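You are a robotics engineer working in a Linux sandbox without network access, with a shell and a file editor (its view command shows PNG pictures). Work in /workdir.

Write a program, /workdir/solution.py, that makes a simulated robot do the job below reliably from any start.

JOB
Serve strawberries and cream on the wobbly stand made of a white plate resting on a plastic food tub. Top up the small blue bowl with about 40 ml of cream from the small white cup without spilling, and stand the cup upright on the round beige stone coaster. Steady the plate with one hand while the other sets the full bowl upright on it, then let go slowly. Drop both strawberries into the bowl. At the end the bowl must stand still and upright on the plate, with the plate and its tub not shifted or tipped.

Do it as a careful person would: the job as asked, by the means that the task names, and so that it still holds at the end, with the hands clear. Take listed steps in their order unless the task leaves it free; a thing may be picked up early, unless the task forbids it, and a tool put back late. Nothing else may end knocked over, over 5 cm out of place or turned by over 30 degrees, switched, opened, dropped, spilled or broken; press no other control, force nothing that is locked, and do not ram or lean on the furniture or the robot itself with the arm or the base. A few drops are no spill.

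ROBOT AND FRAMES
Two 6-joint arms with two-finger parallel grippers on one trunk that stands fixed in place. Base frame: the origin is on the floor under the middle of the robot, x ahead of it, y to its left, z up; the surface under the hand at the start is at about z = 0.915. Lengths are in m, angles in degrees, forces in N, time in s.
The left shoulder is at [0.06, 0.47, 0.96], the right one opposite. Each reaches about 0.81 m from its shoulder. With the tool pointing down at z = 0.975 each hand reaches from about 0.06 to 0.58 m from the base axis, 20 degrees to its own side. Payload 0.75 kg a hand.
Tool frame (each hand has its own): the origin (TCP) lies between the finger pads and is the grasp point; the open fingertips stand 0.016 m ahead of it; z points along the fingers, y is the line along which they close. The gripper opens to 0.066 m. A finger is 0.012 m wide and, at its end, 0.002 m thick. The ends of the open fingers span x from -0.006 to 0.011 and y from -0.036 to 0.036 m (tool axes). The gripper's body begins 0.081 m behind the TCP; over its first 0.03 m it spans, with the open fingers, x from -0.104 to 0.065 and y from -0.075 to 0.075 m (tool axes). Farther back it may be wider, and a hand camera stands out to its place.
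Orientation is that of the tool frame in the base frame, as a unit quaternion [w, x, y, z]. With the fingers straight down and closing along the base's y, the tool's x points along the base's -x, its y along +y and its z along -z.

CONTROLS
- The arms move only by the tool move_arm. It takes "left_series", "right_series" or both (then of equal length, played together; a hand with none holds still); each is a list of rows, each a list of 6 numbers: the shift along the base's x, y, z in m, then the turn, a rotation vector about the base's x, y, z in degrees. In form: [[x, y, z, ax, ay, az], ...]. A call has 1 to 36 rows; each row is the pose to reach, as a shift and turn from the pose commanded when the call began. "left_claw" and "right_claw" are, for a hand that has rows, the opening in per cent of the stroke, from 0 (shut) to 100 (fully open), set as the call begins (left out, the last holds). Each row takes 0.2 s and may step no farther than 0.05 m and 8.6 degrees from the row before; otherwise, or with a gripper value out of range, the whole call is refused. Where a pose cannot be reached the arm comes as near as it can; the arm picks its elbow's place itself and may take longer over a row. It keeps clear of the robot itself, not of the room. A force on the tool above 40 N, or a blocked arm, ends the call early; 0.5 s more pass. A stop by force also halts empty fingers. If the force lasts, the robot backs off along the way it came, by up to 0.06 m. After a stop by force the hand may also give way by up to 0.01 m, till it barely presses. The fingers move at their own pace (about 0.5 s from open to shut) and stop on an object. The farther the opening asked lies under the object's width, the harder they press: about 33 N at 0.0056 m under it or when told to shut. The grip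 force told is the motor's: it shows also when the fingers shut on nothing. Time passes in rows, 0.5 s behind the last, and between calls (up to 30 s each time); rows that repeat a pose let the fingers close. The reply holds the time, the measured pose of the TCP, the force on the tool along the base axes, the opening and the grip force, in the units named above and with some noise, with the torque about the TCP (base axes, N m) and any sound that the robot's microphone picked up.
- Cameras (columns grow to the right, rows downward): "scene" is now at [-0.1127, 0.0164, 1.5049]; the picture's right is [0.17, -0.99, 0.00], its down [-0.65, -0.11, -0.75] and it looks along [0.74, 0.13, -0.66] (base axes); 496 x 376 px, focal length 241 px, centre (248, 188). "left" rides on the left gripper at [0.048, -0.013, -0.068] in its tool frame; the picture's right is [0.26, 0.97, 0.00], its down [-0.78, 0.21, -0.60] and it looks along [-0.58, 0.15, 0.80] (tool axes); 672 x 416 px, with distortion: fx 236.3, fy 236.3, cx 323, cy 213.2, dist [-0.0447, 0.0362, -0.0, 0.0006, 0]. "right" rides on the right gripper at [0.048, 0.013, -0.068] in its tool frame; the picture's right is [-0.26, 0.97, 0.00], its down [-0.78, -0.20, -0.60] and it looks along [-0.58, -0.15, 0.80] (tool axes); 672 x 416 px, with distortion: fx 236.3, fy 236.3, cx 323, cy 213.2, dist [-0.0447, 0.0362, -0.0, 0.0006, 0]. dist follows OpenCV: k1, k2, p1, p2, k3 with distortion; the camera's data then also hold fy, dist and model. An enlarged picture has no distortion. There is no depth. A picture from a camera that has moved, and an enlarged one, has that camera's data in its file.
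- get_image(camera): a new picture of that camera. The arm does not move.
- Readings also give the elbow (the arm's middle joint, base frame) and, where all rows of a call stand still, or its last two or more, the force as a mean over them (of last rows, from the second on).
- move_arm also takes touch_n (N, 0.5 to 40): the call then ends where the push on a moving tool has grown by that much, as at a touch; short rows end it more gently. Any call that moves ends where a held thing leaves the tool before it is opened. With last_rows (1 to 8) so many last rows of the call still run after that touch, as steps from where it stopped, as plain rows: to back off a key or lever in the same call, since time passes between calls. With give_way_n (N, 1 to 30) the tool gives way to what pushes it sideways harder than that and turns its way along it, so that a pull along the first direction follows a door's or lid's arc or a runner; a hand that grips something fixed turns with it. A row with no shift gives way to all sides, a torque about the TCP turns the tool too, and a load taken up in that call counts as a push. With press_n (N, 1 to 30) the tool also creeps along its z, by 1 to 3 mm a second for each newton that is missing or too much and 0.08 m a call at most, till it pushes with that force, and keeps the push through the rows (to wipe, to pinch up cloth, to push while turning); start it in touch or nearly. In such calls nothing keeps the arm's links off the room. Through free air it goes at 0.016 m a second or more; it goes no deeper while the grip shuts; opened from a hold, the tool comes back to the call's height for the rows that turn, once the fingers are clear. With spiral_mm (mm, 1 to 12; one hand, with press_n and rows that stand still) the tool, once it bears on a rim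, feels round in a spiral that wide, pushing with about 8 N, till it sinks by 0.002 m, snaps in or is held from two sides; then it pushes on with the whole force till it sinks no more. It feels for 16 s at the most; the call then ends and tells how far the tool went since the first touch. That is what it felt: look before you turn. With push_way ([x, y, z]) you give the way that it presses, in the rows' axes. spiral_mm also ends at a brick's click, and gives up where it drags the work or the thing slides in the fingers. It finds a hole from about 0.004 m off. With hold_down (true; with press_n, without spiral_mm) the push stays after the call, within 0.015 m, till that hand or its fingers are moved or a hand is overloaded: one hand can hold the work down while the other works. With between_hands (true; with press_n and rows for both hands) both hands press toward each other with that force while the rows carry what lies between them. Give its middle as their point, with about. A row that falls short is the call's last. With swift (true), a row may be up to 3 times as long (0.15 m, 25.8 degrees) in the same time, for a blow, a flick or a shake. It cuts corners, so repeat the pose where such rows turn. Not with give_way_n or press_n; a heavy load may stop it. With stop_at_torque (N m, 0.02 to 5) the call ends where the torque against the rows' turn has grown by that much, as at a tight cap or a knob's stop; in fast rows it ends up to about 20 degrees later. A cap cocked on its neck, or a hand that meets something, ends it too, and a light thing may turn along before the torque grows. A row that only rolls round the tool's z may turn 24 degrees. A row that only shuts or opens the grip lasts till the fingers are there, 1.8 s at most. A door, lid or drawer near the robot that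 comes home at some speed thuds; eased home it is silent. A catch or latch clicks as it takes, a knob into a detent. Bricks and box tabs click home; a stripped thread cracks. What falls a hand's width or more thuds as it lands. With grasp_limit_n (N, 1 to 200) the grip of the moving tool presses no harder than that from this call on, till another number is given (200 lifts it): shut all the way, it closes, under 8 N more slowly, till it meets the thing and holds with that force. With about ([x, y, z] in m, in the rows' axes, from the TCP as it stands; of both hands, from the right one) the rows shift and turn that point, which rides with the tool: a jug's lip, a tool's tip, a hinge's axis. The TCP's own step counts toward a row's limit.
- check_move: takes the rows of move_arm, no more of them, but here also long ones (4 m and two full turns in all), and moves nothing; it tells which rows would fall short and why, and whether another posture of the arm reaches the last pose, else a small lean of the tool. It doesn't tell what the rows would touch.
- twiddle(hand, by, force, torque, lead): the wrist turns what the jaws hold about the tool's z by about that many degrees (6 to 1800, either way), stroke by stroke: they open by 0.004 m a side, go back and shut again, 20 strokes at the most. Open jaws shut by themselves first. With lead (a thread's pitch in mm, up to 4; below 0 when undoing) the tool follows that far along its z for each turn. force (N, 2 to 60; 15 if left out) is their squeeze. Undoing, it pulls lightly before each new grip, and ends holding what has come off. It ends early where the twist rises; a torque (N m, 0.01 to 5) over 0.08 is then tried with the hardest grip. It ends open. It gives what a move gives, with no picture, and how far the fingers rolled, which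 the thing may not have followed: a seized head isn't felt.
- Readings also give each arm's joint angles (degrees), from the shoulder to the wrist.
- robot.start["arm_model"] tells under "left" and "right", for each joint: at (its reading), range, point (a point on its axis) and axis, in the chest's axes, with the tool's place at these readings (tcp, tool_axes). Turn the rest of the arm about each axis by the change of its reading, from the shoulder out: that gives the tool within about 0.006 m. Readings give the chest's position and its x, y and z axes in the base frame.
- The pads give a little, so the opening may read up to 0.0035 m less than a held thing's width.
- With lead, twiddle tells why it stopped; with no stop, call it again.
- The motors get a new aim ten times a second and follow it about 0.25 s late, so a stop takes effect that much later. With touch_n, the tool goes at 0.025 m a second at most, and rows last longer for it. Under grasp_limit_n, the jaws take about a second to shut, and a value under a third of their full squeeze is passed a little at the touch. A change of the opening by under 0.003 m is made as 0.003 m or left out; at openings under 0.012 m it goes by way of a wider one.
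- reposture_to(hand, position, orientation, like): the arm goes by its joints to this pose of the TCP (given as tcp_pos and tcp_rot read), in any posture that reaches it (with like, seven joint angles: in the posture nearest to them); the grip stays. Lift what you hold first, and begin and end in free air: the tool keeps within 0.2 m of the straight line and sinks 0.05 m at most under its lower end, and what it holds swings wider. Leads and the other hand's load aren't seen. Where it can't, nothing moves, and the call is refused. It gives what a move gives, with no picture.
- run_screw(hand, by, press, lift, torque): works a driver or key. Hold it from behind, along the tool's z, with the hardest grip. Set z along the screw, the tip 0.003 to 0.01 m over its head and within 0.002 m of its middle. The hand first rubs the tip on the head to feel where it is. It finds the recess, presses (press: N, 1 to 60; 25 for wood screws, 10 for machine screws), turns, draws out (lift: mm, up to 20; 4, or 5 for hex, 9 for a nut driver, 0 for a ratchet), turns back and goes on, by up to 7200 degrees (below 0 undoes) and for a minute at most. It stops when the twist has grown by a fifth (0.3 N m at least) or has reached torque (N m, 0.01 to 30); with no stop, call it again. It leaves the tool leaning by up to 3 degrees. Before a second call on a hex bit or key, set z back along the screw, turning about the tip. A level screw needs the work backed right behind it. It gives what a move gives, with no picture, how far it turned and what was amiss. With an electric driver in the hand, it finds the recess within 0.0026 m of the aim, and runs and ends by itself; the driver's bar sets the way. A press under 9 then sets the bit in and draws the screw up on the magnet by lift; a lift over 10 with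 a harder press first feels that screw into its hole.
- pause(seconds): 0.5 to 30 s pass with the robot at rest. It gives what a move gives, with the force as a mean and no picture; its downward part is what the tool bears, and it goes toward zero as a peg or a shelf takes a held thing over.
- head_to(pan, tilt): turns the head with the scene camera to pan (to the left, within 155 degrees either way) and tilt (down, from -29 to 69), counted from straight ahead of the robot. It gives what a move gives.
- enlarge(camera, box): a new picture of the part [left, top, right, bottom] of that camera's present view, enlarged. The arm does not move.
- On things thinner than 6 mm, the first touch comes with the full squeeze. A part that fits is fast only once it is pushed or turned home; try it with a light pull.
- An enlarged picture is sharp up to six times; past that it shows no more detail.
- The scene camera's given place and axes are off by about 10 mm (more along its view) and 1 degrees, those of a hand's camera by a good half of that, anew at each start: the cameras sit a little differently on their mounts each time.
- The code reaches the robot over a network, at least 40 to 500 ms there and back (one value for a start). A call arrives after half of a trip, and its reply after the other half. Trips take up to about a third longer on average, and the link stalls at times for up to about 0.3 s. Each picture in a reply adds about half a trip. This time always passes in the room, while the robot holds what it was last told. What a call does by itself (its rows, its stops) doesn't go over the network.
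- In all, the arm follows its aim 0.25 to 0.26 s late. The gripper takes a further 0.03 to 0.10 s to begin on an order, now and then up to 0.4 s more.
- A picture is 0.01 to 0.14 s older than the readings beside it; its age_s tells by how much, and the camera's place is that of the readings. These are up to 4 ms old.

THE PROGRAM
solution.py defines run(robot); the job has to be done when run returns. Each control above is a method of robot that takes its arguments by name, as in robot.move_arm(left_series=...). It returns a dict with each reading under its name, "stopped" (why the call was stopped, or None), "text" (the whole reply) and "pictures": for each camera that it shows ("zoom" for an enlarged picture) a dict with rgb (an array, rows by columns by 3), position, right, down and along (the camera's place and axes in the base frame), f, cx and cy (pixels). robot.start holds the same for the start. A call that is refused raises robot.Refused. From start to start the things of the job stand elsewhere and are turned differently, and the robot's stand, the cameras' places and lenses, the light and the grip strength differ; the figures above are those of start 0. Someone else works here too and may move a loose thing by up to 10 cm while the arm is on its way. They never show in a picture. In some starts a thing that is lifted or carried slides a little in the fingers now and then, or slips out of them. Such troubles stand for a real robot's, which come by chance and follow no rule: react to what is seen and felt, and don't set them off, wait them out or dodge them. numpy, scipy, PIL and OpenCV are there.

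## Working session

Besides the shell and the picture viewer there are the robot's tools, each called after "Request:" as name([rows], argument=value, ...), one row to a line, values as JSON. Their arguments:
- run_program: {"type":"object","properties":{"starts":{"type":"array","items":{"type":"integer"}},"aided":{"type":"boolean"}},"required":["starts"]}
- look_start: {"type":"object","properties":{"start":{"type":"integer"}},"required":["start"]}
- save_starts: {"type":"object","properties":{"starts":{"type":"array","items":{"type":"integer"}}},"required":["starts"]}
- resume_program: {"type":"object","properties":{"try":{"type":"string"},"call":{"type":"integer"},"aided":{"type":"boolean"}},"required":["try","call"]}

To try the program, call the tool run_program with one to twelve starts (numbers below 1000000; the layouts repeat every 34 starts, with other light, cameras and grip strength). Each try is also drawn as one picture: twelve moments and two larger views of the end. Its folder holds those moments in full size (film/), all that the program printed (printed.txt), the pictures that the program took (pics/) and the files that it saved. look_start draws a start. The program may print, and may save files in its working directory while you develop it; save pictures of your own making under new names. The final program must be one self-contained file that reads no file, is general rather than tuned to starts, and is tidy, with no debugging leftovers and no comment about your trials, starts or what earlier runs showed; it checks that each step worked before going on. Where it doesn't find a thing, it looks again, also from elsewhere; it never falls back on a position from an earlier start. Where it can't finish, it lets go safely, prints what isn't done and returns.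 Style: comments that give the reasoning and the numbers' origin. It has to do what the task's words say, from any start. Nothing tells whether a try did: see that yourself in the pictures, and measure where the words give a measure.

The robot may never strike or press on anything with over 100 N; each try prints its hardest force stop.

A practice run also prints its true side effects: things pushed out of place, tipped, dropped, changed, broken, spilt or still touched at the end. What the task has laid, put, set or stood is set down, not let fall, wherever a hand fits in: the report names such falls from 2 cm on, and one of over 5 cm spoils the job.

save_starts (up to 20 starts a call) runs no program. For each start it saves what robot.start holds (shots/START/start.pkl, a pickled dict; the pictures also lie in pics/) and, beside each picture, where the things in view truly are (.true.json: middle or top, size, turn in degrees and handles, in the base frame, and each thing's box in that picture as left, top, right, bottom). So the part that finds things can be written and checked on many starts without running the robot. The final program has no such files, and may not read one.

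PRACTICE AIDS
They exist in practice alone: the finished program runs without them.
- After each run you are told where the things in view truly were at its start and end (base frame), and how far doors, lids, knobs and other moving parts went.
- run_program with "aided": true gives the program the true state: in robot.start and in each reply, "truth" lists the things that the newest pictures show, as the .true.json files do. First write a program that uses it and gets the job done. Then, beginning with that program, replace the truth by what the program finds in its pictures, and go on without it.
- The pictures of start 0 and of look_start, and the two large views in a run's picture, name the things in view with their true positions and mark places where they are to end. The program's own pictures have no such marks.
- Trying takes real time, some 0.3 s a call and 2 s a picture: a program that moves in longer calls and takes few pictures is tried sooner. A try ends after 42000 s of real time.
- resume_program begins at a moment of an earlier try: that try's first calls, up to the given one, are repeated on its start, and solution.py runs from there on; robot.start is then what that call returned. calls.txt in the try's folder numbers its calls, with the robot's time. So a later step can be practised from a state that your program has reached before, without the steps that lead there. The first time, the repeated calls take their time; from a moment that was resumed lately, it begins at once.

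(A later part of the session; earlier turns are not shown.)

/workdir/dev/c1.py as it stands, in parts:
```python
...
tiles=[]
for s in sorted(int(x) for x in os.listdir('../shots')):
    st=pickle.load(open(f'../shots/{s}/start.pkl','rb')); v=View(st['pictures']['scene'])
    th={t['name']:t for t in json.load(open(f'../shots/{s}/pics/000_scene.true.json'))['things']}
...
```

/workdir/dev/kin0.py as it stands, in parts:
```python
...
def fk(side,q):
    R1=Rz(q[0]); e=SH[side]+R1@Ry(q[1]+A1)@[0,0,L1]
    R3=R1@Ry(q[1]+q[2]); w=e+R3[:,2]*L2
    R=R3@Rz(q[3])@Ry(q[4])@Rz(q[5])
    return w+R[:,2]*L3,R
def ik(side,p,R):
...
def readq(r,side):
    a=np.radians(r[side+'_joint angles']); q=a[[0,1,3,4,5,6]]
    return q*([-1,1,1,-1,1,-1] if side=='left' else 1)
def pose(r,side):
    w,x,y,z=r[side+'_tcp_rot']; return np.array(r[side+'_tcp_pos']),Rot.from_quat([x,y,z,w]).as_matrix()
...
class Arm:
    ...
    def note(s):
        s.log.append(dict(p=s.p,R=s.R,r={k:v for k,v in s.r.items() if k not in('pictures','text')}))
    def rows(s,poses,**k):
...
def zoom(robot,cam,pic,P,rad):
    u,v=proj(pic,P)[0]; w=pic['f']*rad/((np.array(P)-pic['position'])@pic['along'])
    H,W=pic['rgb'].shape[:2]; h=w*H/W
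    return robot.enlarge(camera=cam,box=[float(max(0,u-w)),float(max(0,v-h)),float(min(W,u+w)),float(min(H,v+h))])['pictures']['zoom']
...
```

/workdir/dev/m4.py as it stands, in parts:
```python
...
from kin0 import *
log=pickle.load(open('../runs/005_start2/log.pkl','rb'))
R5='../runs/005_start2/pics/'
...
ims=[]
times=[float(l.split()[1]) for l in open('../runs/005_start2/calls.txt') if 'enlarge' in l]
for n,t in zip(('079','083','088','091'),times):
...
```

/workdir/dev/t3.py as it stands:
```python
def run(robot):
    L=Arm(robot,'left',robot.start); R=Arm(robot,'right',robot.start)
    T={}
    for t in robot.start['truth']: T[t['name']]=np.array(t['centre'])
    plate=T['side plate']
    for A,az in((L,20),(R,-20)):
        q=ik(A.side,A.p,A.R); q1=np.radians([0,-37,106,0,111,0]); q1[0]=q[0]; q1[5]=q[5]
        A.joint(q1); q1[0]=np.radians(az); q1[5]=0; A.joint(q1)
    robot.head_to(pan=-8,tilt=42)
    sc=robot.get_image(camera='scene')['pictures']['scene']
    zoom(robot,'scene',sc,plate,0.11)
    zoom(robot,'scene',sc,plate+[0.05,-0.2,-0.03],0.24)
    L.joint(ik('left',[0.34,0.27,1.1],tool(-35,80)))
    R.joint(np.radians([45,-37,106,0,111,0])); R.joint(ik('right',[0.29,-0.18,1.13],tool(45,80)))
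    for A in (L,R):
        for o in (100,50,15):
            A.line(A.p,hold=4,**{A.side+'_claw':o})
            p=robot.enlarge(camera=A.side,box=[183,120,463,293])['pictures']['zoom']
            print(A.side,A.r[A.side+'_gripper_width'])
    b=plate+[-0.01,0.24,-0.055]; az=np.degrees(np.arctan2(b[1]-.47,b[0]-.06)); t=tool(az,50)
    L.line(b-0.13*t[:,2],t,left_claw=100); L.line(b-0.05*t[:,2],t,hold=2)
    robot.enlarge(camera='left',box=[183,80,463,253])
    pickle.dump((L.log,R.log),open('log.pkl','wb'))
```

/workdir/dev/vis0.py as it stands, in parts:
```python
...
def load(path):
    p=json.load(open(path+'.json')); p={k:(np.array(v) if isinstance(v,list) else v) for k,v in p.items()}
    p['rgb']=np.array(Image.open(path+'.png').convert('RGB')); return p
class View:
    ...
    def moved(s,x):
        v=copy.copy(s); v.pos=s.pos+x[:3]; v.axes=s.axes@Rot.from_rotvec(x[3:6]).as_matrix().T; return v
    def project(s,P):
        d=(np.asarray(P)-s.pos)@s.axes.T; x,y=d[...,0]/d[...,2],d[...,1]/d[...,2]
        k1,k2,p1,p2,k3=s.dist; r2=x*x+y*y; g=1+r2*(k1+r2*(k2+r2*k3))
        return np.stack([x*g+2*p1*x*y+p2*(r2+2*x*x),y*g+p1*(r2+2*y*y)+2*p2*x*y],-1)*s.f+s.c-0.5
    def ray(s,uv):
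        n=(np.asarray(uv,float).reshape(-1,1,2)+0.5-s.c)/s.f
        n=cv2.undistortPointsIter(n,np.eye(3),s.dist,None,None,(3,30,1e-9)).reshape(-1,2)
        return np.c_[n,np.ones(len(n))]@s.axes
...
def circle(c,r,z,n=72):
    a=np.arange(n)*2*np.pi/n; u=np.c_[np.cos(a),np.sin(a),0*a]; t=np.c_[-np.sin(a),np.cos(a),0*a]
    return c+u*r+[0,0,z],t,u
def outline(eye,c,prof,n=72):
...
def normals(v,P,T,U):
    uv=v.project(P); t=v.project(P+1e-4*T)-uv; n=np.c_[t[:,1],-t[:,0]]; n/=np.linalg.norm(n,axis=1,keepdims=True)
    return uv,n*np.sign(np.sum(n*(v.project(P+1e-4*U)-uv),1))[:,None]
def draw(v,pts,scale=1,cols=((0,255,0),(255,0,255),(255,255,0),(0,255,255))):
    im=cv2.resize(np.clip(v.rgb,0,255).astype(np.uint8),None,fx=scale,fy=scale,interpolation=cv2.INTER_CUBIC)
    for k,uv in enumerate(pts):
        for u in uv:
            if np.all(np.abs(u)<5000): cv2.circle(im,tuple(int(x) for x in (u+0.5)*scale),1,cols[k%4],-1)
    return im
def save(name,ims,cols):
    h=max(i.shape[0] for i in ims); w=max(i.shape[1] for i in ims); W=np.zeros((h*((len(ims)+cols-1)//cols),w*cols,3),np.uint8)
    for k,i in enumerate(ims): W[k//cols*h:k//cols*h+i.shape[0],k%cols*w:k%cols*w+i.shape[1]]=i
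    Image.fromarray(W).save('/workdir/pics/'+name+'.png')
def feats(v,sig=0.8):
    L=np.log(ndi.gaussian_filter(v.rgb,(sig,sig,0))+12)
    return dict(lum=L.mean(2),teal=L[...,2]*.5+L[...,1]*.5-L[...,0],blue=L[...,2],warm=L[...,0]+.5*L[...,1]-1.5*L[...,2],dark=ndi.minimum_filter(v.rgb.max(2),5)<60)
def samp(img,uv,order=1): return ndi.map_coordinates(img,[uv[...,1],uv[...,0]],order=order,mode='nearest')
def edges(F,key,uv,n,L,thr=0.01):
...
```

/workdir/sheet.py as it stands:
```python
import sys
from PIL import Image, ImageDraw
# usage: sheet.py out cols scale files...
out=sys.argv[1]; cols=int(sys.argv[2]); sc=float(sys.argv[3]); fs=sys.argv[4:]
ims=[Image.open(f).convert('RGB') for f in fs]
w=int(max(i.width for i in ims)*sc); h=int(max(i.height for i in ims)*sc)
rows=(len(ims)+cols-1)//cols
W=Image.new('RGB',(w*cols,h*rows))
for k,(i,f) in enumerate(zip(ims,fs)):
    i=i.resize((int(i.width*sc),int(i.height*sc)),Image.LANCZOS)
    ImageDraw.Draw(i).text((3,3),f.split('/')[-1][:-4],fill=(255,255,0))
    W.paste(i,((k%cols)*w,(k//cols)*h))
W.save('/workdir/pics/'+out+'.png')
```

Request:
run_program(starts=[0,5,6,10,12,30], aided=true)

```text
start 0: the program ran to its end; ended at 46 s after 27 calls; force stops 0; side effects: none; picture: runs/007_start0/film.png
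truly, at the start (base frame, m): toothpick cup middle [0.597, -0.238, 0.94], turned 39.0 degrees; meal bowl middle [0.44, -0.226, 0.945], turned -167.0 degrees; sandstone coaster middle [0.57, -0.12, 0.918], turned 90.0 degrees; side plate middle [0.41, 0.01, 0.988], turned 90.0 degrees; hulled strawberry middle [0.37, 0.37, 0.933], turned 90.0 degrees; hulled strawberry middle [0.4, 0.25, 0.933], turned 90.0 degrees; television power button middle [0.41, -0.294, 1.005], slid to -0.0 (shut 0.0, open 0.002); food tub middle [0.41, 0.01, 0.945], turned 90.0 degrees; wrapped straw middle [0.57, 0.19, 0.918], turned 82.0 degrees
truly, at the end (base frame, m): toothpick cup middle [0.597, -0.238, 0.94], turned 39.0 degrees; meal bowl middle [0.44, -0.226, 0.945], turned -167.0 degrees; sandstone coaster middle [0.57, -0.12, 0.918], turned 90.0 degrees; side plate middle [0.41, 0.01, 0.988], turned 90.0 degrees; hulled strawberry middle [0.37, 0.37, 0.933], turned 90.0 degrees; hulled strawberry middle [0.4, 0.25, 0.933], turned 90.0 degrees; television power button middle [0.41, -0.294, 1.005], slid to -0.0 (shut 0.0, open 0.002); wrapped straw middle [0.57, 0.19, 0.918], turned 82.0 degrees; food tub middle [0.41, 0.01, 0.945], turned 90.0 degrees; island pan drawer middle [0.488, 0.303, 0.734], slid to 0.0 (shut 0.0, open 0.4); bread roll middle [0.448, 0.58, 0.962]; crossword book middle [0.45, 0.585, 0.921], turned 78.0 degrees; coupon book middle [0.455, 0.615, 0.937], turned 74.0 degrees; television cord middle [0.336, -0.541, 0.933]; television middle [0.41, -0.585, 1.093], turned 90.0 degrees
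truly, parts that move: television power button slides from 0 (shut) to 2 (open) mm: -0 at the start, -0 to -0 on the way, -0 at the end; island pan drawer slides from 0 (shut) to 400 (open) mm: 0 at the start, 0 to 0 on the way, 0 at the end
left 0.066
left 0.033
left 0.0099
right 0.066
right 0.033
right 0.0099

start 5: the program ran to its end; ended at 40 s after 26 calls; force stops 0; side effects: none; picture: runs/007_start5/film.png
truly, at the start (base frame, m): toothpick cup middle [0.718, -0.394, 0.94], turned -7.0 degrees; meal bowl middle [0.547, -0.28, 0.945], turned 118.0 degrees; sandstone coaster middle [0.67, -0.22, 0.918], turned 90.0 degrees; side plate middle [0.51, -0.09, 0.988], turned 90.0 degrees; hulled strawberry middle [0.47, 0.27, 0.933], turned 90.0 degrees; hulled strawberry middle [0.5, 0.15, 0.933], turned 90.0 degrees; television plug middle [0.405, -0.774, 0.994], turned -180.0 degrees; television middle [0.51, -0.685, 1.093], turned 90.0 degrees; bread roll middle [0.548, 0.48, 0.962]; television cord middle [0.436, -0.642, 0.933]; coupon book middle [0.555, 0.515, 0.937], turned 74.0 degrees; crossword book middle [0.55, 0.485, 0.921], turned 78.0 degrees
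truly, at the end (base frame, m): toothpick cup middle [0.718, -0.394, 0.94], turned -7.0 degrees; meal bowl middle [0.547, -0.28, 0.945], turned 118.0 degrees; sandstone coaster middle [0.67, -0.22, 0.918], turned 90.0 degrees; side plate middle [0.51, -0.09, 0.988], turned 90.0 degrees; hulled strawberry middle [0.47, 0.27, 0.933], turned 90.0 degrees; hulled strawberry middle [0.5, 0.15, 0.933], turned 90.0 degrees; wrapped straw middle [0.67, 0.09, 0.918], turned 82.0 degrees; food tub middle [0.51, -0.09, 0.945], turned 90.0 degrees; island pan drawer middle [0.588, 0.202, 0.734], slid to 0.0 (shut 0.0, open 0.4); bread roll middle [0.548, 0.48, 0.962]; crossword book middle [0.55, 0.485, 0.921], turned 78.0 degrees; television power button middle [0.51, -0.394, 1.005], slid to -0.0 (shut 0.0, open 0.002); coupon book middle [0.555, 0.515, 0.937], turned 74.0 degrees
truly, parts that move: television power button slides from 0 (shut) to 2 (open) mm: -0 at the start, -0 to -0 on the way, -0 at the end; island pan drawer slides from 0 (shut) to 400 (open) mm: 0 at the start, 0 to 0 on the way, 0 at the end
left 0.066
left 0.0329
left 0.0099
right 0.066
right 0.0329
right 0.0099

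start 6: the program ran to its end; ended at 37 s after 26 calls; force stops 0; side effects: none; picture: runs/007_start6/film.png
truly, at the start (base frame, m): toothpick cup middle [0.604, -0.42, 0.94], turned 16.0 degrees; meal bowl middle [0.451, -0.335, 0.945], turned -102.0 degrees; sandstone coaster middle [0.67, -0.32, 0.918], turned 90.0 degrees; side plate middle [0.51, -0.19, 0.988], turned 90.0 degrees; hulled strawberry middle [0.47, 0.17, 0.933], turned 90.0 degrees; hulled strawberry middle [0.5, 0.05, 0.933], turned 90.0 degrees; bread roll middle [0.548, 0.38, 0.962]; coupon book middle [0.555, 0.415, 0.937], turned 74.0 degrees; crossword book middle [0.55, 0.385, 0.921], turned 78.0 degrees; food tub middle [0.51, -0.19, 0.945], turned 90.0 degrees
truly, at the end (base frame, m): toothpick cup middle [0.604, -0.42, 0.94], turned 16.0 degrees; meal bowl middle [0.451, -0.335, 0.945], turned -102.0 degrees; sandstone coaster middle [0.67, -0.32, 0.918], turned 90.0 degrees; side plate middle [0.51, -0.19, 0.988], turned 90.0 degrees; hulled strawberry middle [0.47, 0.17, 0.933], turned 90.0 degrees; hulled strawberry middle [0.5, 0.05, 0.933], turned 90.0 degrees; wrapped straw middle [0.67, -0.01, 0.918], turned 82.0 degrees; island pan drawer middle [0.588, 0.103, 0.734], slid to 0.0 (shut 0.0, open 0.4); food tub middle [0.51, -0.19, 0.945], turned 90.0 degrees; bread roll middle [0.548, 0.38, 0.962]; crossword book middle [0.55, 0.385, 0.921], turned 78.0 degrees; coupon book middle [0.555, 0.415, 0.937], turned 74.0 degrees
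truly, parts that move: television power button slides from 0 (shut) to 2 (open) mm: -0 at the start, -0 to -0 on the way, -0 at the end; island pan drawer slides from 0 (shut) to 400 (open) mm: 0 at the start, 0 to 0 on the way, 0 at the end
left 0.066
left 0.033
left 0.0099
right 0.066
right 0.033
right 0.0099

start 10: the program ran to its end; ended at 43 s after 26 calls; force stops 0; side effects: none; picture: runs/007_start10/film.png
truly, at the start (base frame, m): toothpick cup middle [0.67, -0.317, 0.94], turned 10.0 degrees; meal bowl middle [0.378, -0.173, 0.945], turned 13.0 degrees; sandstone coaster middle [0.62, -0.17, 0.918], turned 90.0 degrees; side plate middle [0.46, -0.04, 0.988], turned 90.0 degrees; hulled strawberry middle [0.42, 0.32, 0.933], turned 90.0 degrees; hulled strawberry middle [0.45, 0.2, 0.933], turned 90.0 degrees; television plug middle [0.355, -0.724, 0.994], turned -180.0 degrees; television middle [0.46, -0.635, 1.093], turned 90.0 degrees; bread roll middle [0.498, 0.53, 0.962]; television cord middle [0.386, -0.592, 0.933]; coupon book middle [0.505, 0.565, 0.937], turned 74.0 degrees; crossword book middle [0.5, 0.535, 0.921], turned 78.0 degrees; soda maker middle [0.522, -1.04, 1.12], turned 90.0 degrees
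truly, at the end (base frame, m): toothpick cup middle [0.67, -0.317, 0.94], turned 10.0 degrees; meal bowl middle [0.378, -0.173, 0.945], turned 13.0 degrees; sandstone coaster middle [0.62, -0.17, 0.918], turned 90.0 degrees; side plate middle [0.46, -0.04, 0.988], turned 90.0 degrees; hulled strawberry middle [0.42, 0.32, 0.933], turned 90.0 degrees; hulled strawberry middle [0.45, 0.2, 0.933], turned 90.0 degrees; wrapped straw middle [0.62, 0.14, 0.918], turned 82.0 degrees; island pan drawer middle [0.538, 0.252, 0.734], slid to 0.0 (shut 0.0, open 0.4); lid middle [0.46, -0.04, 0.973], turned 90.0 degrees; food tub middle [0.46, -0.04, 0.945], turned 90.0 degrees; television power button middle [0.46, -0.344, 1.005], slid to -0.0 (shut 0.0, open 0.002); bread roll middle [0.498, 0.53, 0.962]; crossword book middle [0.5, 0.535, 0.921], turned 78.0 degrees; coupon book middle [0.505, 0.565, 0.937], turned 74.0 degrees
truly, parts that move: television power button slides from 0 (shut) to 2 (open) mm: -0 at the start, -0 to -0 on the way, -0 at the end; island pan drawer slides from 0 (shut) to 400 (open) mm: 0 at the start, 0 to 0 on the way, 0 at the end
left 0.0659
left 0.0329
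left 0.01
right 0.0659
right 0.0329
right 0.01

start 12: the program ran to its end; ended at 39 s after 26 calls; force stops 0; side effects: none; picture: runs/007_start12/film.png
truly, at the start (base frame, m): toothpick cup middle [0.589, -0.252, 0.94], turned -54.0 degrees; meal bowl middle [0.401, -0.124, 0.945], turned 178.0 degrees; sandstone coaster middle [0.57, -0.12, 0.918], turned 90.0 degrees; side plate middle [0.41, 0.01, 0.988], turned 90.0 degrees; hulled strawberry middle [0.37, 0.37, 0.933], turned 90.0 degrees; hulled strawberry middle [0.4, 0.25, 0.933], turned 90.0 degrees; television plug middle [0.305, -0.673, 0.994], turned -180.0 degrees; television middle [0.412, -0.585, 1.093], turned 90.0 degrees; bread roll middle [0.448, 0.58, 0.962]; television cord middle [0.336, -0.542, 0.933]; crossword book middle [0.45, 0.585, 0.921], turned 78.0 degrees; coupon book middle [0.455, 0.615, 0.937], turned 74.0 degrees; soda maker middle [0.473, -0.99, 1.12], turned 90.0 degrees
truly, at the end (base frame, m): toothpick cup middle [0.589, -0.252, 0.94], turned -54.0 degrees; meal bowl middle [0.401, -0.124, 0.945], turned 178.0 degrees; sandstone coaster middle [0.57, -0.12, 0.918], turned 90.0 degrees; side plate middle [0.41, 0.01, 0.988], turned 90.0 degrees; hulled strawberry middle [0.37, 0.37, 0.933], turned 90.0 degrees; hulled strawberry middle [0.4, 0.25, 0.933], turned 90.0 degrees; television power button middle [0.412, -0.294, 1.005], slid to -0.0 (shut 0.0, open 0.002); wrapped straw middle [0.57, 0.19, 0.918], turned 82.0 degrees; lid middle [0.41, 0.01, 0.973], turned 90.0 degrees; food tub middle [0.41, 0.01, 0.945], turned 90.0 degrees; island pan drawer middle [0.488, 0.303, 0.734], slid to 0.0 (shut 0.0, open 0.4); bread roll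 middle [0.448, 0.58, 0.962]; crossword book middle [0.45, 0.585, 0.921], turned 78.0 degrees; coupon book middle [0.455, 0.615, 0.937], turned 74.0 degrees; television cord middle [0.336, -0.542, 0.933]; television middle [0.412, -0.585, 1.093], turned 90.0 degrees
truly, parts that move: television power button slides from 0 (shut) to 2 (open) mm: -0 at the start, -0 to -0 on the way, -0 at the end; island pan drawer slides from 0 (shut) to 400 (open) mm: 0 at the start, 0 to 0 on the way, 0 at the end
left 0.066
left 0.0328
left 0.01
right 0.066
right 0.0328
right 0.01

start 30: the program ran to its end; ended at 36 s after 26 calls; force stops 0; side effects: none; picture: runs/007_start30/film.png
truly, at the start (base frame, m): toothpick cup middle [0.559, -0.332, 0.94], turned 3.0 degrees; meal bowl middle [0.426, -0.222, 0.945], turned 166.0 degrees; sandstone coaster middle [0.57, -0.12, 0.918], turned 90.0 degrees; side plate middle [0.41, 0.01, 0.988], turned 90.0 degrees; hulled strawberry middle [0.37, 0.37, 0.933], turned 90.0 degrees; hulled strawberry middle [0.4, 0.25, 0.933], turned 90.0 degrees; television plug middle [0.305, -0.674, 0.994], turned -180.0 degrees; television middle [0.412, -0.585, 1.093], turned 90.0 degrees; bread roll middle [0.448, 0.58, 0.962]; television cord middle [0.337, -0.542, 0.933]; crossword book middle [0.45, 0.585, 0.921], turned 78.0 degrees; coupon book middle [0.455, 0.615, 0.937], turned 74.0 degrees; soda maker middle [0.472, -0.99, 1.12], turned 90.0 degrees
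truly, at the end (base frame, m): toothpick cup middle [0.559, -0.332, 0.94], turned 3.0 degrees; meal bowl middle [0.426, -0.222, 0.945], turned 166.0 degrees; sandstone coaster middle [0.57, -0.12, 0.918], turned 90.0 degrees; side plate middle [0.41, 0.01, 0.988], turned 90.0 degrees; hulled strawberry middle [0.37, 0.37, 0.933], turned 90.0 degrees; hulled strawberry middle [0.4, 0.25, 0.933], turned 90.0 degrees; television power button middle [0.413, -0.294, 1.005], slid to -0.0 (shut 0.0, open 0.002); wrapped straw middle [0.57, 0.19, 0.918], turned 82.0 degrees; lid middle [0.41, 0.01, 0.973], turned 90.0 degrees; food tub middle [0.41, 0.01, 0.945], turned 90.0 degrees; island pan drawer middle [0.488, 0.302, 0.734], slid to 0.0 (shut 0.0, open 0.4); bread roll middle [0.448, 0.58, 0.962]; crossword book middle [0.45, 0.585, 0.921], turned 78.0 degrees; coupon book middle [0.455, 0.615, 0.937], turned 74.0 degrees; television cord middle [0.337, -0.542, 0.933]; television middle [0.412, -0.585, 1.093], turned 90.0 degrees
truly, parts that move: television power button slides from 0 (shut) to 2 (open) mm: -0 at the start, -0 to -0 on the way, -0 at the end; island pan drawer slides from 0 (shut) to 400 (open) mm: 0 at the start, 0 to 0 on the way, 0 at the end
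left 0.066
left 0.033
left 0.01
right 0.066
right 0.033
right 0.01
```

```bash
cd /workdir; python3 sheet.py a 3 0.8 $(ls runs/007_start5/pics/*zoom.png | sed -n '1,3p;5,6p;9p')
```

```text
(no output)
```

View /workdir/pics/a.png

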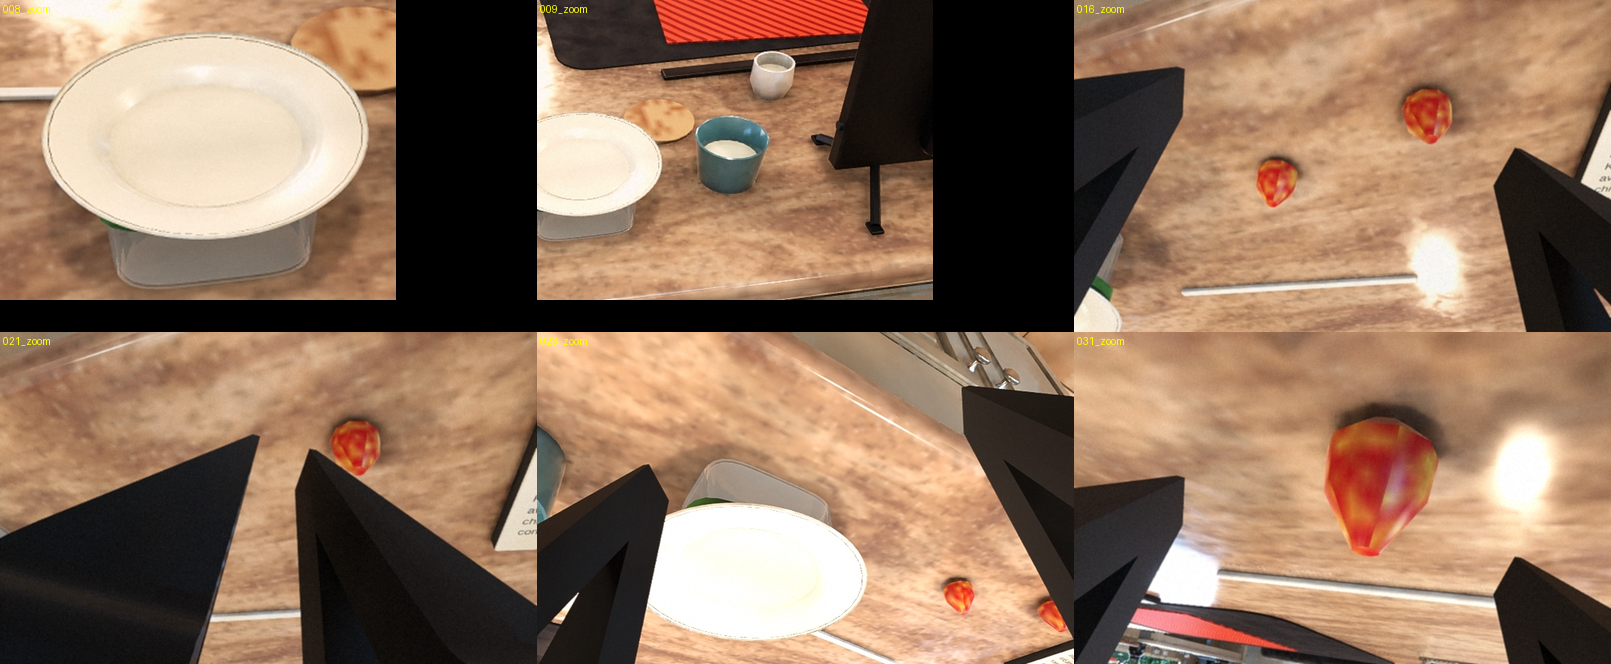

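```bash
cd /workdir/dev && cat > m5.py <<'E'
from vis0 import *
from kin0 import *
import glob,os
from scipy.optimize import least_squares
np.set_printoptions(precision=1,suppress=True,linewidth=200)
def toolview(pic,r,side):
    v=View(pic); p,R=pose(r,side); v.pos=R.T@(v.pos-p); v.axes=v.axes@R; return v
D=[]
for d in sorted(glob.glob('../runs/007_start*')):
    logs=pickle.load(open(d+'/log.pkl','rb')); fs=sorted(glob.glob(d+'/pics/*zoom.png'))[2:8]
    ts=[float(l.split()[1]) for l in open(d+'/calls.txt') if 'enlarge' in l][2:8]
    for k,side in enumerate(('left','right')):
        g=[]
        for f,t in list(zip(fs,ts))[3*k:3*k+3]:
            r=[l['r'] for l in logs[k] if l['r']['time']<=t][-1]; g.append((toolview(load(f[:-4]),r,side),r[side+'_gripper_width']))
        D.append(g)
print(D[0][0][0].pos*1000,D[1][0][0].pos*1000,D[2][0][0].pos*1000,'\n',D[0][0][0].axes*100)
for s in sorted(os.listdir('../shots')):
    st=pickle.load(open(f'../shots/{s}/start.pkl','rb'))
    for side in('left','right'): D.append([(toolview(st['pictures'][side],st,side),st[side+'_gripper_width'])])
# per finger: xa,xb,za-zb, thickness, outer slope x,y, inner slope x
def model(m,w):
    P=[];T=[];U=[]
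    for k,s in enumerate((-1,1)):
        xa,xb,dz,th,ox,oy,ix=m[7*k:7*k+7]
        A=np.array([xa,s*w/2,.016+dz/2]);B=np.array([xb,s*w/2,.016-dz/2]);A2=A+[0,s*th,0]
        f=np.linspace(.003,.018,10)[:,None]
        o=np.array([ox,s*oy,-1]); i=np.array([ix,0,-1])
        P+=[A2+f*o,A+(B-A)*np.linspace(.2,.8,8)[:,None],B+f*i];T+=[np.tile(o,(10,1)),np.tile(B-A,(8,1))*100,np.tile(i,(10,1))]
        U+=[np.tile([1,s*.3,.5],(10,1)),np.tile([0,-s,0],(8,1)),np.tile([0,-s,0],(10,1))]
    return np.vstack(P),np.vstack(T),np.vstack(U)
m=np.array([.008,-.004,0,.002,.3,.3,-.3]*2); m0=m.copy()
for g in D:
    for v,w in g: v.F=dict(k=-np.log(ndi.gaussian_filter(v.rgb.max(2),.8)+40),dark=np.zeros(v.rgb.shape[:2],bool))
X=np.zeros((len(D),6)); Q=np.zeros(len(D))
def coarse(g):
    v,w=g[0]; P,T,U=model(m,w); uv,n=normals(v,P,T,U); best=(-1,)
    off=np.stack(np.meshgrid(*[np.arange(-.012,.0121,.001)]*2,np.arange(-.012,.0121,.002)),-1).reshape(-1,3)@v.axes
    q=v.project(P[None]-off[:,None]); k=v.f[0]/236*2
    sc=np.clip(samp(v.F['k'],q-k*n)-samp(v.F['k'],q+k*n),-.3,.5).mean(1); return np.r_[off[sc.argmax()],0,0,0]
for rnd in range(2):
  act=range(12) if rnd==0 else range(len(D))
  for i in act: X[i]=coarse(D[i])
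  for L in ([6,5,4,3,2,2,1.5,1.5] if rnd==0 else [3,2,2,1.5]):
    obs={}
    for i in act:
        obs[i]=[]
        for v,w in D[i]:
            uv,n=normals(v.moved(X[i]),*model(m,w)); d,ok,b=edges(v.F,'k',uv,n,L*v.f[0]/236,.05); obs[i].append((v,w,ok,(uv+n*d[:,None])[ok],n[ok]))
    def res1(i,x,m):
        r=np.concatenate([np.sum((v.moved(x).project(model(m,w)[0][ok])-q)*n,1)*236/v.f[0] for v,w,ok,q,n in obs[i]]); c=L/5
        return np.r_[np.sign(r)*c*np.sqrt(np.log1p((r/c)**2))/.3,x[:3]/.004,x[3:]/.01]
    sc=np.array([1,1,1,1,100,100,100]*2)*1e-3
    for it in range(3):
        # Schur GN
        H=np.eye(14)*1e-2; b=H@((m-m0)/sc); keep=[]
        for i in act:
            r=res1(i,X[i],m); Jx=np.array([(res1(i,X[i]+e*1e-6,m)-r)/1e-6 for e in np.eye(6)]).T; Jm=np.array([(res1(i,X[i],m+e*sc*1e-3)-r)/1e-3 for e in np.eye(14)]).T
            Pi=np.linalg.pinv(Jx); N=Jm-Jx@Pi@Jm; H+=N.T@N; b+=N.T@r; keep.append((i,Pi,Jm,r)); Q[i]=np.sqrt(np.mean(r[:-6]**2))*.3
        dm=-np.linalg.solve(H,b); m=m+dm*sc
        for i,Pi,Jm,r in keep: X[i]-=Pi@(r+Jm@dm)
  print((m*np.array([1000]*4+[100]*3+[1000]*4+[100]*3)).reshape(2,7))
for i in range(12): print(X[i,:3]*1000,np.degrees(X[i,3:]),Q[i].round(2))
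good=Q<.35; print(good.sum(),len(Q),'mean',X[good,:3].mean(0)*1000,'std',X[good,:3].std(0)*1000,np.degrees(X[good,3:].std(0)))
save('a',[draw(v,[v.moved(X[i]).project(model(m,w)[0])])[:330] for i in (2,3) for v,w in D[i]],3)
E
time python3 m5.py
```

```text
[ 47.4 -11.8 -66.4] [ 46.3  12.4 -68.1] [ 47.5 -13.3 -66.3] 
 [[ 25.5  96.7   0.3]
 [-77.5  20.6 -59.8]
 [-57.9  15.   80.2]]
[[ 21.3  11.5   0.1   1.9  19.6  44.7 -14.2]
 [ 21.6  11.6  -0.    1.4  20.9  43.4 -13.1]]
[[ 15.1   5.4  -0.2   1.8  21.4  39.5 -17. ]
 [ 15.4   5.8  -0.1   1.2  21.4  42.2 -17.9]]
[ 8.7  0.6 -1.3] [-0.   0.8 -0.8] 0.27
[ 9.5  3.7 -0.4] [1.  0.2 0.1] 0.26
[ 3.5  1.8 11.8] [-0.1  0.8 -1. ] 0.33
[ 6.7  6.5 -3.5] [1.1 0.4 0. ] 0.33
[ 0.5 -4.1  8.9] [0.4 0.6 0.5] 0.23
[ 6.  -6.3  7.9] [-0.8  0.8 -0.6] 0.27
[ 7.2 -5.6 -3.1] [-0.5  0.2 -0.9] 0.3
[ 1.2 -3.   6. ] [0.3 0.1 0.2] 0.23
[6.3 1.6 4.5] [1.5 0.7 0.6] 0.23
[7.3 1.6 1.2] [0.4 0.1 0.6] 0.26
[ 7.5  2.2 -0.7] [-0.9 -0.5  1.9] 0.3
[ 6.5 -0.7 -2. ] [ 0.3 -0.3  0.4] 0.23
69 74 mean [ 5.1 -0.2  1.7] std [3.8 4.1 5.3] [0.9 0.4 0.8]
numpy/_core/fromnumeric.py:3860: RuntimeWarning: Mean of empty slice.
  return _methods._mean(a, axis=axis, dtype=dtype,
numpy/_core/_methods.py:144: RuntimeWarning: invalid value encountered in scalar divide
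  ret = ret.dtype.type(ret / rcount)

real	0m17.368s
user	0m15.668s
sys	0m1.452s
```

View /workdir/pics/a.png

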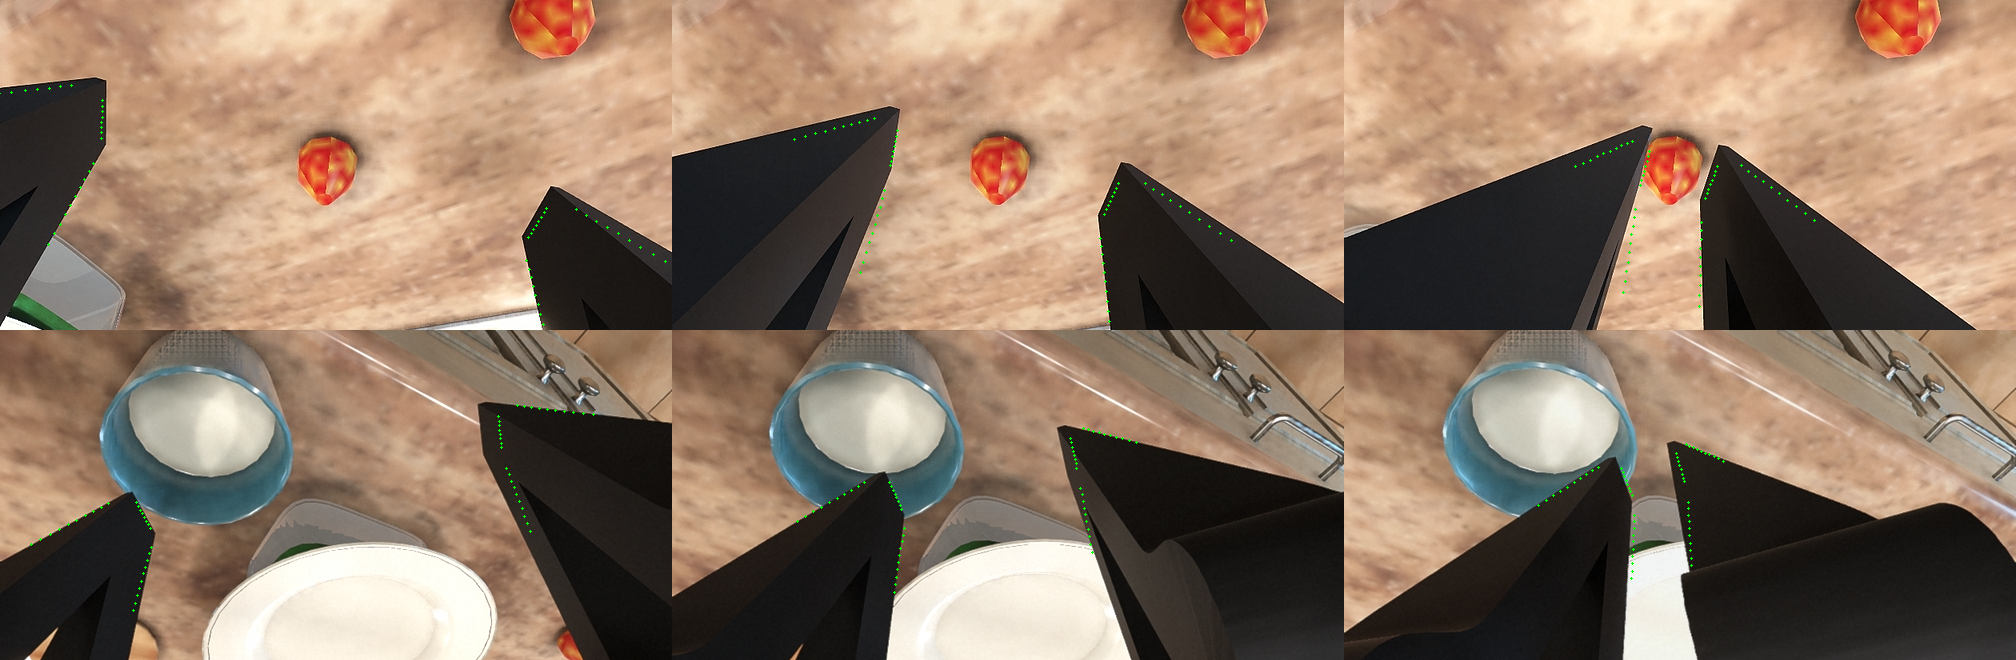

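```bash
cd /workdir/dev && python3 - <<'E'
s=open('m5.py').read()
a=s.index("m=np.array([.008"); 
s=s[:a]+'''
m=np.array([.008,-.004,0,.002,.25,.45,-.2]*2); m0=m.copy()
for g in D:
    for v,w in g:
        k=cv2.resize(v.rgb.max(2),None,fx=2,fy=2,interpolation=cv2.INTER_LINEAR); dark=ndi.binary_fill_holes(ndi.binary_opening(k<85,iterations=2))
        v.sd=ndi.gaussian_filter(np.where(dark,.5-ndi.distance_transform_edt(dark),ndi.distance_transform_edt(~dark)-.5),1).astype(np.float32)/2; 
def res1(i,x,m,c):
    r=np.concatenate([samp(v.sd,2*v.moved(x).project(model(m,w)[0])+.5)*236/v.f[0] for v,w in D[i]])
    return np.r_[np.sign(r)*c*np.sqrt(np.log1p((r/c)**2))/.3,x[:3]/.004,x[3:]/.01]
X=np.zeros((len(D),6)); Q=np.zeros(len(D))
sc=np.array([1,1,1,1,100,100,100]*2)*1e-3
for rnd in range(2):
  act=range(12) if rnd==0 else range(len(D))
  for c in (10,3,1,.5,.5,.5):
    for i in act: X[i]=least_squares(lambda x:res1(i,x*1e-3,m,c),X[i]*1e3,max_nfev=15).x*1e-3
    for it in range(4 if c<(5 if rnd==0 else .9) else 0):
        H=np.eye(14)*1e-2; b=H@((m-m0)/sc); keep=[]
        for i in act:
            r=res1(i,X[i],m,c); Q[i]=np.sqrt(np.mean(r[:-6]**2))*.3
            if c<.9 and Q[i]>1.6*np.median(Q[list(act)]) and np.median(Q[list(act)])>0: continue
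            Jx=np.array([(res1(i,X[i]+e*1e-5,m,c)-r)/1e-5 for e in np.eye(6)]).T; Jm=np.array([(res1(i,X[i],m+e*sc*1e-2,c)-r)/1e-2 for e in np.eye(14)]).T
            Pi=np.linalg.pinv(Jx); N=Jm-Jx@Pi@Jm; H+=N.T@N; b+=N.T@r; keep.append((i,Pi,Jm,r))
        dm=-np.linalg.solve(H+np.eye(14)*.5,b); m=m+dm*sc
        for i,Pi,Jm,r in keep: X[i]-=Pi@(r+Jm@dm)
  print((m*np.array([1000]*4+[100]*3+[1000]*4+[100]*3)).reshape(2,7))
for i in range(12): print(X[i,:3]*1000,np.degrees(X[i,3:]),Q[i].round(2))
good=Q<1.5*np.median(Q); print(good.sum(),len(Q),np.median(Q),'mean',X[good,:3].mean(0)*1000,'std',X[good,:3].std(0)*1000,np.degrees(X[good,3:].mean(0)),np.degrees(X[good,3:].std(0)))
save('a',[draw(v,[v.moved(X[i]).project(model(m,w)[0])])[50:330] for i in (2,3) for v,w in D[i][:2]],2)
'''
s=s.replace("np.linspace(.2,.8,8)","np.linspace(.08,.92,8)").replace("np.linspace(.003,.018,10)","np.linspace(.001,.018,10)")
open('m5.py','w').write(s)
E
time python3 m5.py
```

```text
[ 47.4 -11.8 -66.4] [ 46.3  12.4 -68.1] [ 47.5 -13.3 -66.3] 
 [[ 25.5  96.7   0.3]
 [-77.5  20.6 -59.8]
 [-57.9  15.   80.2]]
[[ 48.7  38.8  -0.3   1.5  19.6  43.9 -15.1]
 [ 48.9  38.8  -0.3   1.3  21.7  42.1 -11.4]]
[[ 64.5  54.6   0.2   2.   21.1  39.8 -13.5]
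 [ 65.2  55.5  -0.2   1.9  29.   24.   -5.5]]
[59.2  3.5 -1.7] [ 1.4  0.6 -0. ] 0.49
[58.9  3.3 -0.9] [ 1.   0.6 -0.4] 0.44
[53.9  5.6  9.6] [1.9 0.2 0.3] 0.45
[ 59.    4.4 -10. ] [-1.1  0.2 -0.7] 0.38
[51.5 -3.3  9.2] [ 1.  -0.2  0.4] 0.58
[54.1 -4.1 12.4] [ 0.3  1.  -0.7] 0.49
[57.5 -3.3 -2.9] [ 0.7 -0.  -0.7] 0.52
[51.2 -2.7  5.9] [ 0.7 -0.  -0.3] 0.42
[56.7  2.3  4.6] [2.1 0.3 0.4] 0.39
[57.3  1.3  1.2] [ 0.6 -0.  -0. ] 0.46
[ 60.7  -2.4 -14.2] [ 1.2 -0.2 -0.2] 0.42
[56.1 -0.7 -2.5] [ 0.5 -0.   0. ] 0.36
74 74 1.1613074458029218 mean [22.4 -1.3 -1.6] std [21.   9.3 14.8] [0.6 0.2 0.5] [0.8 0.9 1.3]
real	0m30.689s
user	0m29.328s
sys	0m1.425s
```

View /workdir/pics/a.png

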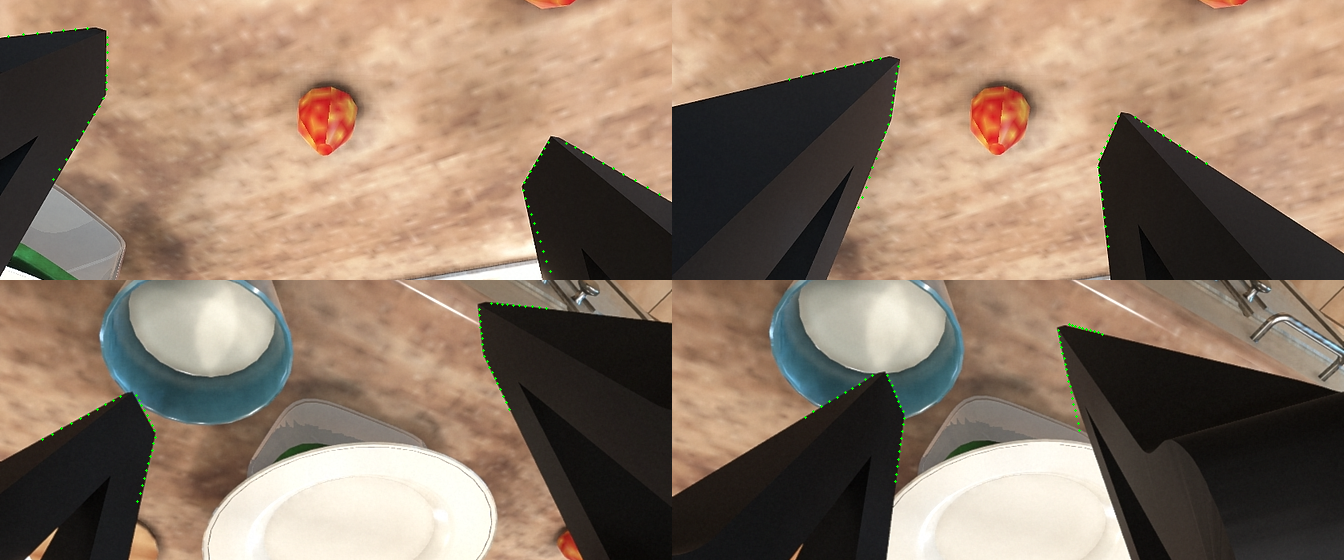

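```bash
cd /workdir/dev && python3 - <<'E'
s=open('m5.py').read()
s=s.replace("xa,xb,dz,th,ox,oy,ix=m[7*k:7*k+7]","xa,xb,dz,th,ox,oy,ix,iy=m").replace("i=np.array([ix,0,-1])","i=np.array([ix,s*iy,-1])")
s=s.replace("m=np.array([.008,-.004,0,.002,.25,.45,-.2]*2)","m=np.array([.0075,-.0025,0,.0015,.2,.43,-.14,0])").replace("sc=np.array([1,1,1,1,100,100,100]*2)*1e-3","sc=np.array([1,1,1,1,100,100,100,100])*1e-3").replace("np.eye(14)","np.eye(8)")
s=s.replace("(res1(i,X[i]+e*1e-5,m,c)-r)/1e-5","(res1(i,X[i]+e*1e-5,m,c)-res1(i,X[i]-e*1e-5,m,c))/2e-5").replace("(res1(i,X[i],m+e*sc*1e-2,c)-r)/1e-2","(res1(i,X[i],m+e*sc*1e-2,c)-res1(i,X[i],m-e*sc*1e-2,c))/2e-2")
s=s.replace("print((m*np.array([1000]*4+[100]*3+[1000]*4+[100]*3)).reshape(2,7))","print(m*np.array([1000]*4+[100]*4))")
s=s.replace("for v,w in D[i]])\n    return","for v,w in D[i][:2]])\n    return").replace("np.linspace(.001,.018,10)","np.linspace(.001,.014,10)")
open('m5.py','w').write(s)
E
time python3 m5.py | tail -15
```

```text
[  8.5  -1.4   0.    2.   21.4  42.1 -33.9   9.6]
[  8.1  -1.4   0.    2.   21.4  41.5 -34.5   9.3]
[ 2.4  2.  -1.4] [0.4 0.7 0.1] 0.25
[ 2.3  3.9 -0.8] [1.  0.5 0.3] 0.34
[-3.   3.7  9.9] [0.5 0.3 0.3] 0.16
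[ 2.6  4.9 -9.7] [-1.1 -0.1 -0.2] 0.3
[-5.9 -4.3  9.2] [0.1 0.3 0.8] 0.42
[-2.2 -4.7 12.4] [-0.2  0.9 -0.6] 0.29
[ 0.7 -4.8 -3. ] [-0.5 -0.  -0.2] 0.42
[-5.7 -3.2  5.7] [0.2 0.1 0.2] 0.29
[-0.4  0.8  4.8] [1.  0.5 0.6] 0.19
[0.4 0.4 0.9] [-0.1  0.1  0.1] 0.4
[  3.4  -4.6 -14. ] [-0.1  0.1 -0. ] 0.11
[-0.1 -0.8 -2.3] [ 0.2 -0.4  0.5] 0.14
47 74 0.3350997156068803 mean [-0.1 -0.7  0.5] std [4.4 3.2 5.9] [-0.   0.  -0.1] [0.5 0.4 0.4]
real	0m28.614s
user	0m27.515s
sys	0m1.293s
```

```bash
cd /workdir/dev
python3 - <<'E'
from kin0 import *
np.set_printoptions(precision=2,suppress=True,linewidth=200)
log=pickle.load(open('../runs/005_start2/log.pkl','rb'))
for l in log[2:16]:
    r=l['r']; qc=ik('left',l['p'],l['R']); q=readq(r,'left'); p,R=fk('left',q); pm,Rm=pose(r,'left')
    print('err',np.degrees(qc-q),'fk-read',(p-pm)*1000,np.degrees(Rot.from_matrix(R@Rm.T).as_rotvec()), 'cmd-read rot',np.degrees(Rot.from_matrix(l['R']@R.T).as_rotvec()),r['chest position'],r['chest axes'][0])
E
cat > m6.py <<'E'
from vis0 import *
import glob,pickle
from scipy.optimize import least_squares
np.set_printoptions(precision=1,suppress=True,linewidth=200)
P={0:(.41,.01),5:(.51,-.09),6:(.51,-.19),10:(.46,-.04),12:(.41,.01),30:(.41,.01)}
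ims=[]
for s in (0,12,5):
    f=sorted(glob.glob(f'../runs/007_start{s}/pics/*zoom.png'))[0]; v=View(load(f[:-4])); F=feats(v); c=np.r_[P[s],.978]; x=np.zeros(6)
    for L in (30,20,10,5,3,2,2):
        p,t,u=circle(c,.092,.019,120); uv,n=normals(v.moved(x),p,t,u); d,ok,b=edges(F,'blue',uv,n,L,.03); q=uv+n*d[:,None]
        x=least_squares(lambda x:np.r_[np.sum((v.moved(x*1e-3).project(p)-q)*n,1)[ok],x/[10,10,10,17,17,17]*.3],x*1e3,loss='cauchy',f_scale=L/4).x*1e-3
    w=v.moved(x); print(x[:3]*1000,np.degrees(x[3:]))
    v.rgb=np.clip((v.rgb.mean(2,keepdims=True).repeat(3,2)-np.percentile(v.rgb.mean(2)[120:260,150:350],50))*6+128,0,255)
    ims.append(draw(v,[w.project(circle(c,r,z)[0]) for r,z in((.092,.019),(.064,.014),(.055,.004))],scale=1.3))
for s in (0,12,5):
    f=sorted(glob.glob(f'../runs/007_start{s}/pics/*zoom.png'))[-1]; v=View(load(f[:-4])); F=feats(v); c=np.r_[P[s],.915]+[-.01,.24,0]; x=np.zeros(6)
    prof=[(.010,0),(.0155,.006),(.016,.012),(.012,.024),(.004,.036)]
    m=F['warm']>np.median(F['warm'])+.7; lab,k=ndi.label(m); i=np.argmax(np.bincount(lab.ravel())[1:])+1; cy,cx=ndi.center_of_mass(lab==i)
    x[:3]=c+[0,0,.016]-v.pos-v.ray([cx,cy])[0]*((c-v.pos)@v.axes[2])
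    for L in (20,10,5,3,3):
        p,t,u=outline(v.pos+x[:3],c,prof); uv,n=normals(v.moved(x),p,t,u); d,ok,b=edges(F,'warm',uv,n,L,.03); q=uv+n*d[:,None]
        x=least_squares(lambda x:np.r_[np.sum((v.moved(x*1e-3).project(p)-q)*n,1)[ok],x/[10,10,10,17,17,17]*3],x*1e3,loss='cauchy',f_scale=L/2).x*1e-3
    print(x[:3]*1000,np.degrees(x[3:])); w=v.moved(x)
    ims.append(draw(v,[w.project(p),w.project(circle(c,*prof[-1],12)[0])])[:330])
save('a',ims,3)
E
python3 m6.py
```

```text
err [ 0.24 -0.06 -1.06 -0.46  0.21  0.36] fk-read [-0.08 -0.49  0.11] [ 0.02 -0.07 -0.1 ] cmd-read rot [-0.9  -0.51 -0.27] [0.0, -0.0, 0.9601] [1.0, 0.0, 0.0]
err [ 0.14 -0.16 -0.96 -0.36  0.11  0.36] fk-read [ 0.09  0.13 -0.33] [0.02 0.08 0.05] cmd-read rot [-0.9  -0.64 -0.33] [0.0, -0.0, 0.9601] [1.0, 0.0, 0.0]
err [ 0.16 -0.19 -0.9  -0.29  0.14 -0.23] fk-read [-0.26  0.03 -0.75] [ 0.12  0.   -0.08] cmd-read rot [-0.85 -0.48  0.27] [0.0, -0.0, 0.9601] [1.0, 0.0, 0.0]
err [-0.03 -0.75 -1.13 -0.34  0.86 -0.06] fk-read [ 0.54  0.09 -0.15] [ 0.03 -0.07  0.03] cmd-read rot [-0.89 -0.58 -0.2 ] [0.0, -0.0, 0.9601] [1.0, 0.0, 0.0]
err [-0.33 -0.84 -0.79 -0.19 -0.09  0.03] fk-read [ 0.15  0.41 -0.36] [0.07 0.05 0.07] cmd-read rot [-1.27 -1.19 -0.4 ] [0.0, -0.0, 0.9601] [1.0, 0.0, 0.0]
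err [-0.1  -0.98 -0.9  -0.03  0.28 -0.07] fk-read [ 0.35  0.36 -0.25] [0.17 0.08 0.06] cmd-read rot [-1.06 -1.19 -0.08] [0.0, -0.0, 0.9601] [1.0, 0.0, 0.0]
err [ 0.08 -1.11 -1.23  0.12  0.23 -0.33] fk-read [ 0.08 -0.02 -0.6 ] [ 0.06 -0.04 -0.03] cmd-read rot [-1.31 -1.61  0.39] [0.0, -0.0, 0.9601] [1.0, 0.0, 0.0]
err [ 0.28 -1.68 -0.21 -0.34 -0.31 -0.16] fk-read [ 0.16 -0.02 -0.33] [ 0.08  0.08 -0.09] cmd-read rot [-1.45 -1.66  0.37] [0.0, -0.0, 0.9601] [1.0, 0.0, 0.0]
err [ 0.28 -1.58 -0.31 -0.34 -0.21  0.04] fk-read [-0.12 -0.   -0.1 ] [-0.    0.02 -0.14] cmd-read rot [-1.34 -1.65  0.18] [0.0, -0.0, 0.9601] [1.0, 0.0, 0.0]
err [ 0.07 -1.57 -0.44  0.14 -0.26 -0.06] fk-read [ 0.09 -0.04  0.02] [-0.01 -0.03 -0.1 ] cmd-read rot [-1.05 -1.99  0.21] [0.0, -0.0, 0.9601] [1.0, 0.0, 0.0]
err [ 0.04 -1.18 -0.1  -0.38 -0.2  -0.03] fk-read [ 0.25 -0.25 -0.22] [ 0.07 -0.07 -0.08] cmd-read rot [-1.09 -1.06 -0.02] [0.0, -0.0, 0.9601] [1.0, 0.0, 0.0]
err [-0.09 -1.49 -0.15 -0.09 -0.34 -0.12] fk-read [0.24 0.38 0.42] [ 0.08 -0.12  0.03] cmd-read rot [-1.15 -1.6   0.05] [0.0, -0.0, 0.9601] [1.0, 0.0, 0.0]
err [-0.18 -1.86 -0.65  0.07 -0.04  0.17] fk-read [0.12 0.2  0.08] [ 0.02 -0.   -0.02] cmd-read rot [-1.22 -2.27 -0.3 ] [0.0, -0.0, 0.9601] [1.0, 0.0, 0.0]
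err [-0.18 -1.33 -0.81 -0.32  0.11  0.28] fk-read [ 0.05 -0.01 -0.33] [-0.    0.08 -0.  ] cmd-read rot [-1.24 -1.67 -0.54] [0.0, -0.0, 0.9601] [1.0, 0.0, 0.0]
[ 1.3 -5.6 11.4] [ 0.9  0.1 -0.5]
[-14.7  -1.6   1.1] [ 0.7 -1.5 -0.1]
[-21.2  -2.9  31.1] [ 1.9  0.9 -0.4]
[-4.5  8.9 -0.7] [-5.6  0.1  0. ]
[ 4.6 -7.9 -4.4] [ 0.1 -0.1 -0. ]
[-12.9   1.9   5.5] [-4.3 -0.   0. ]
```

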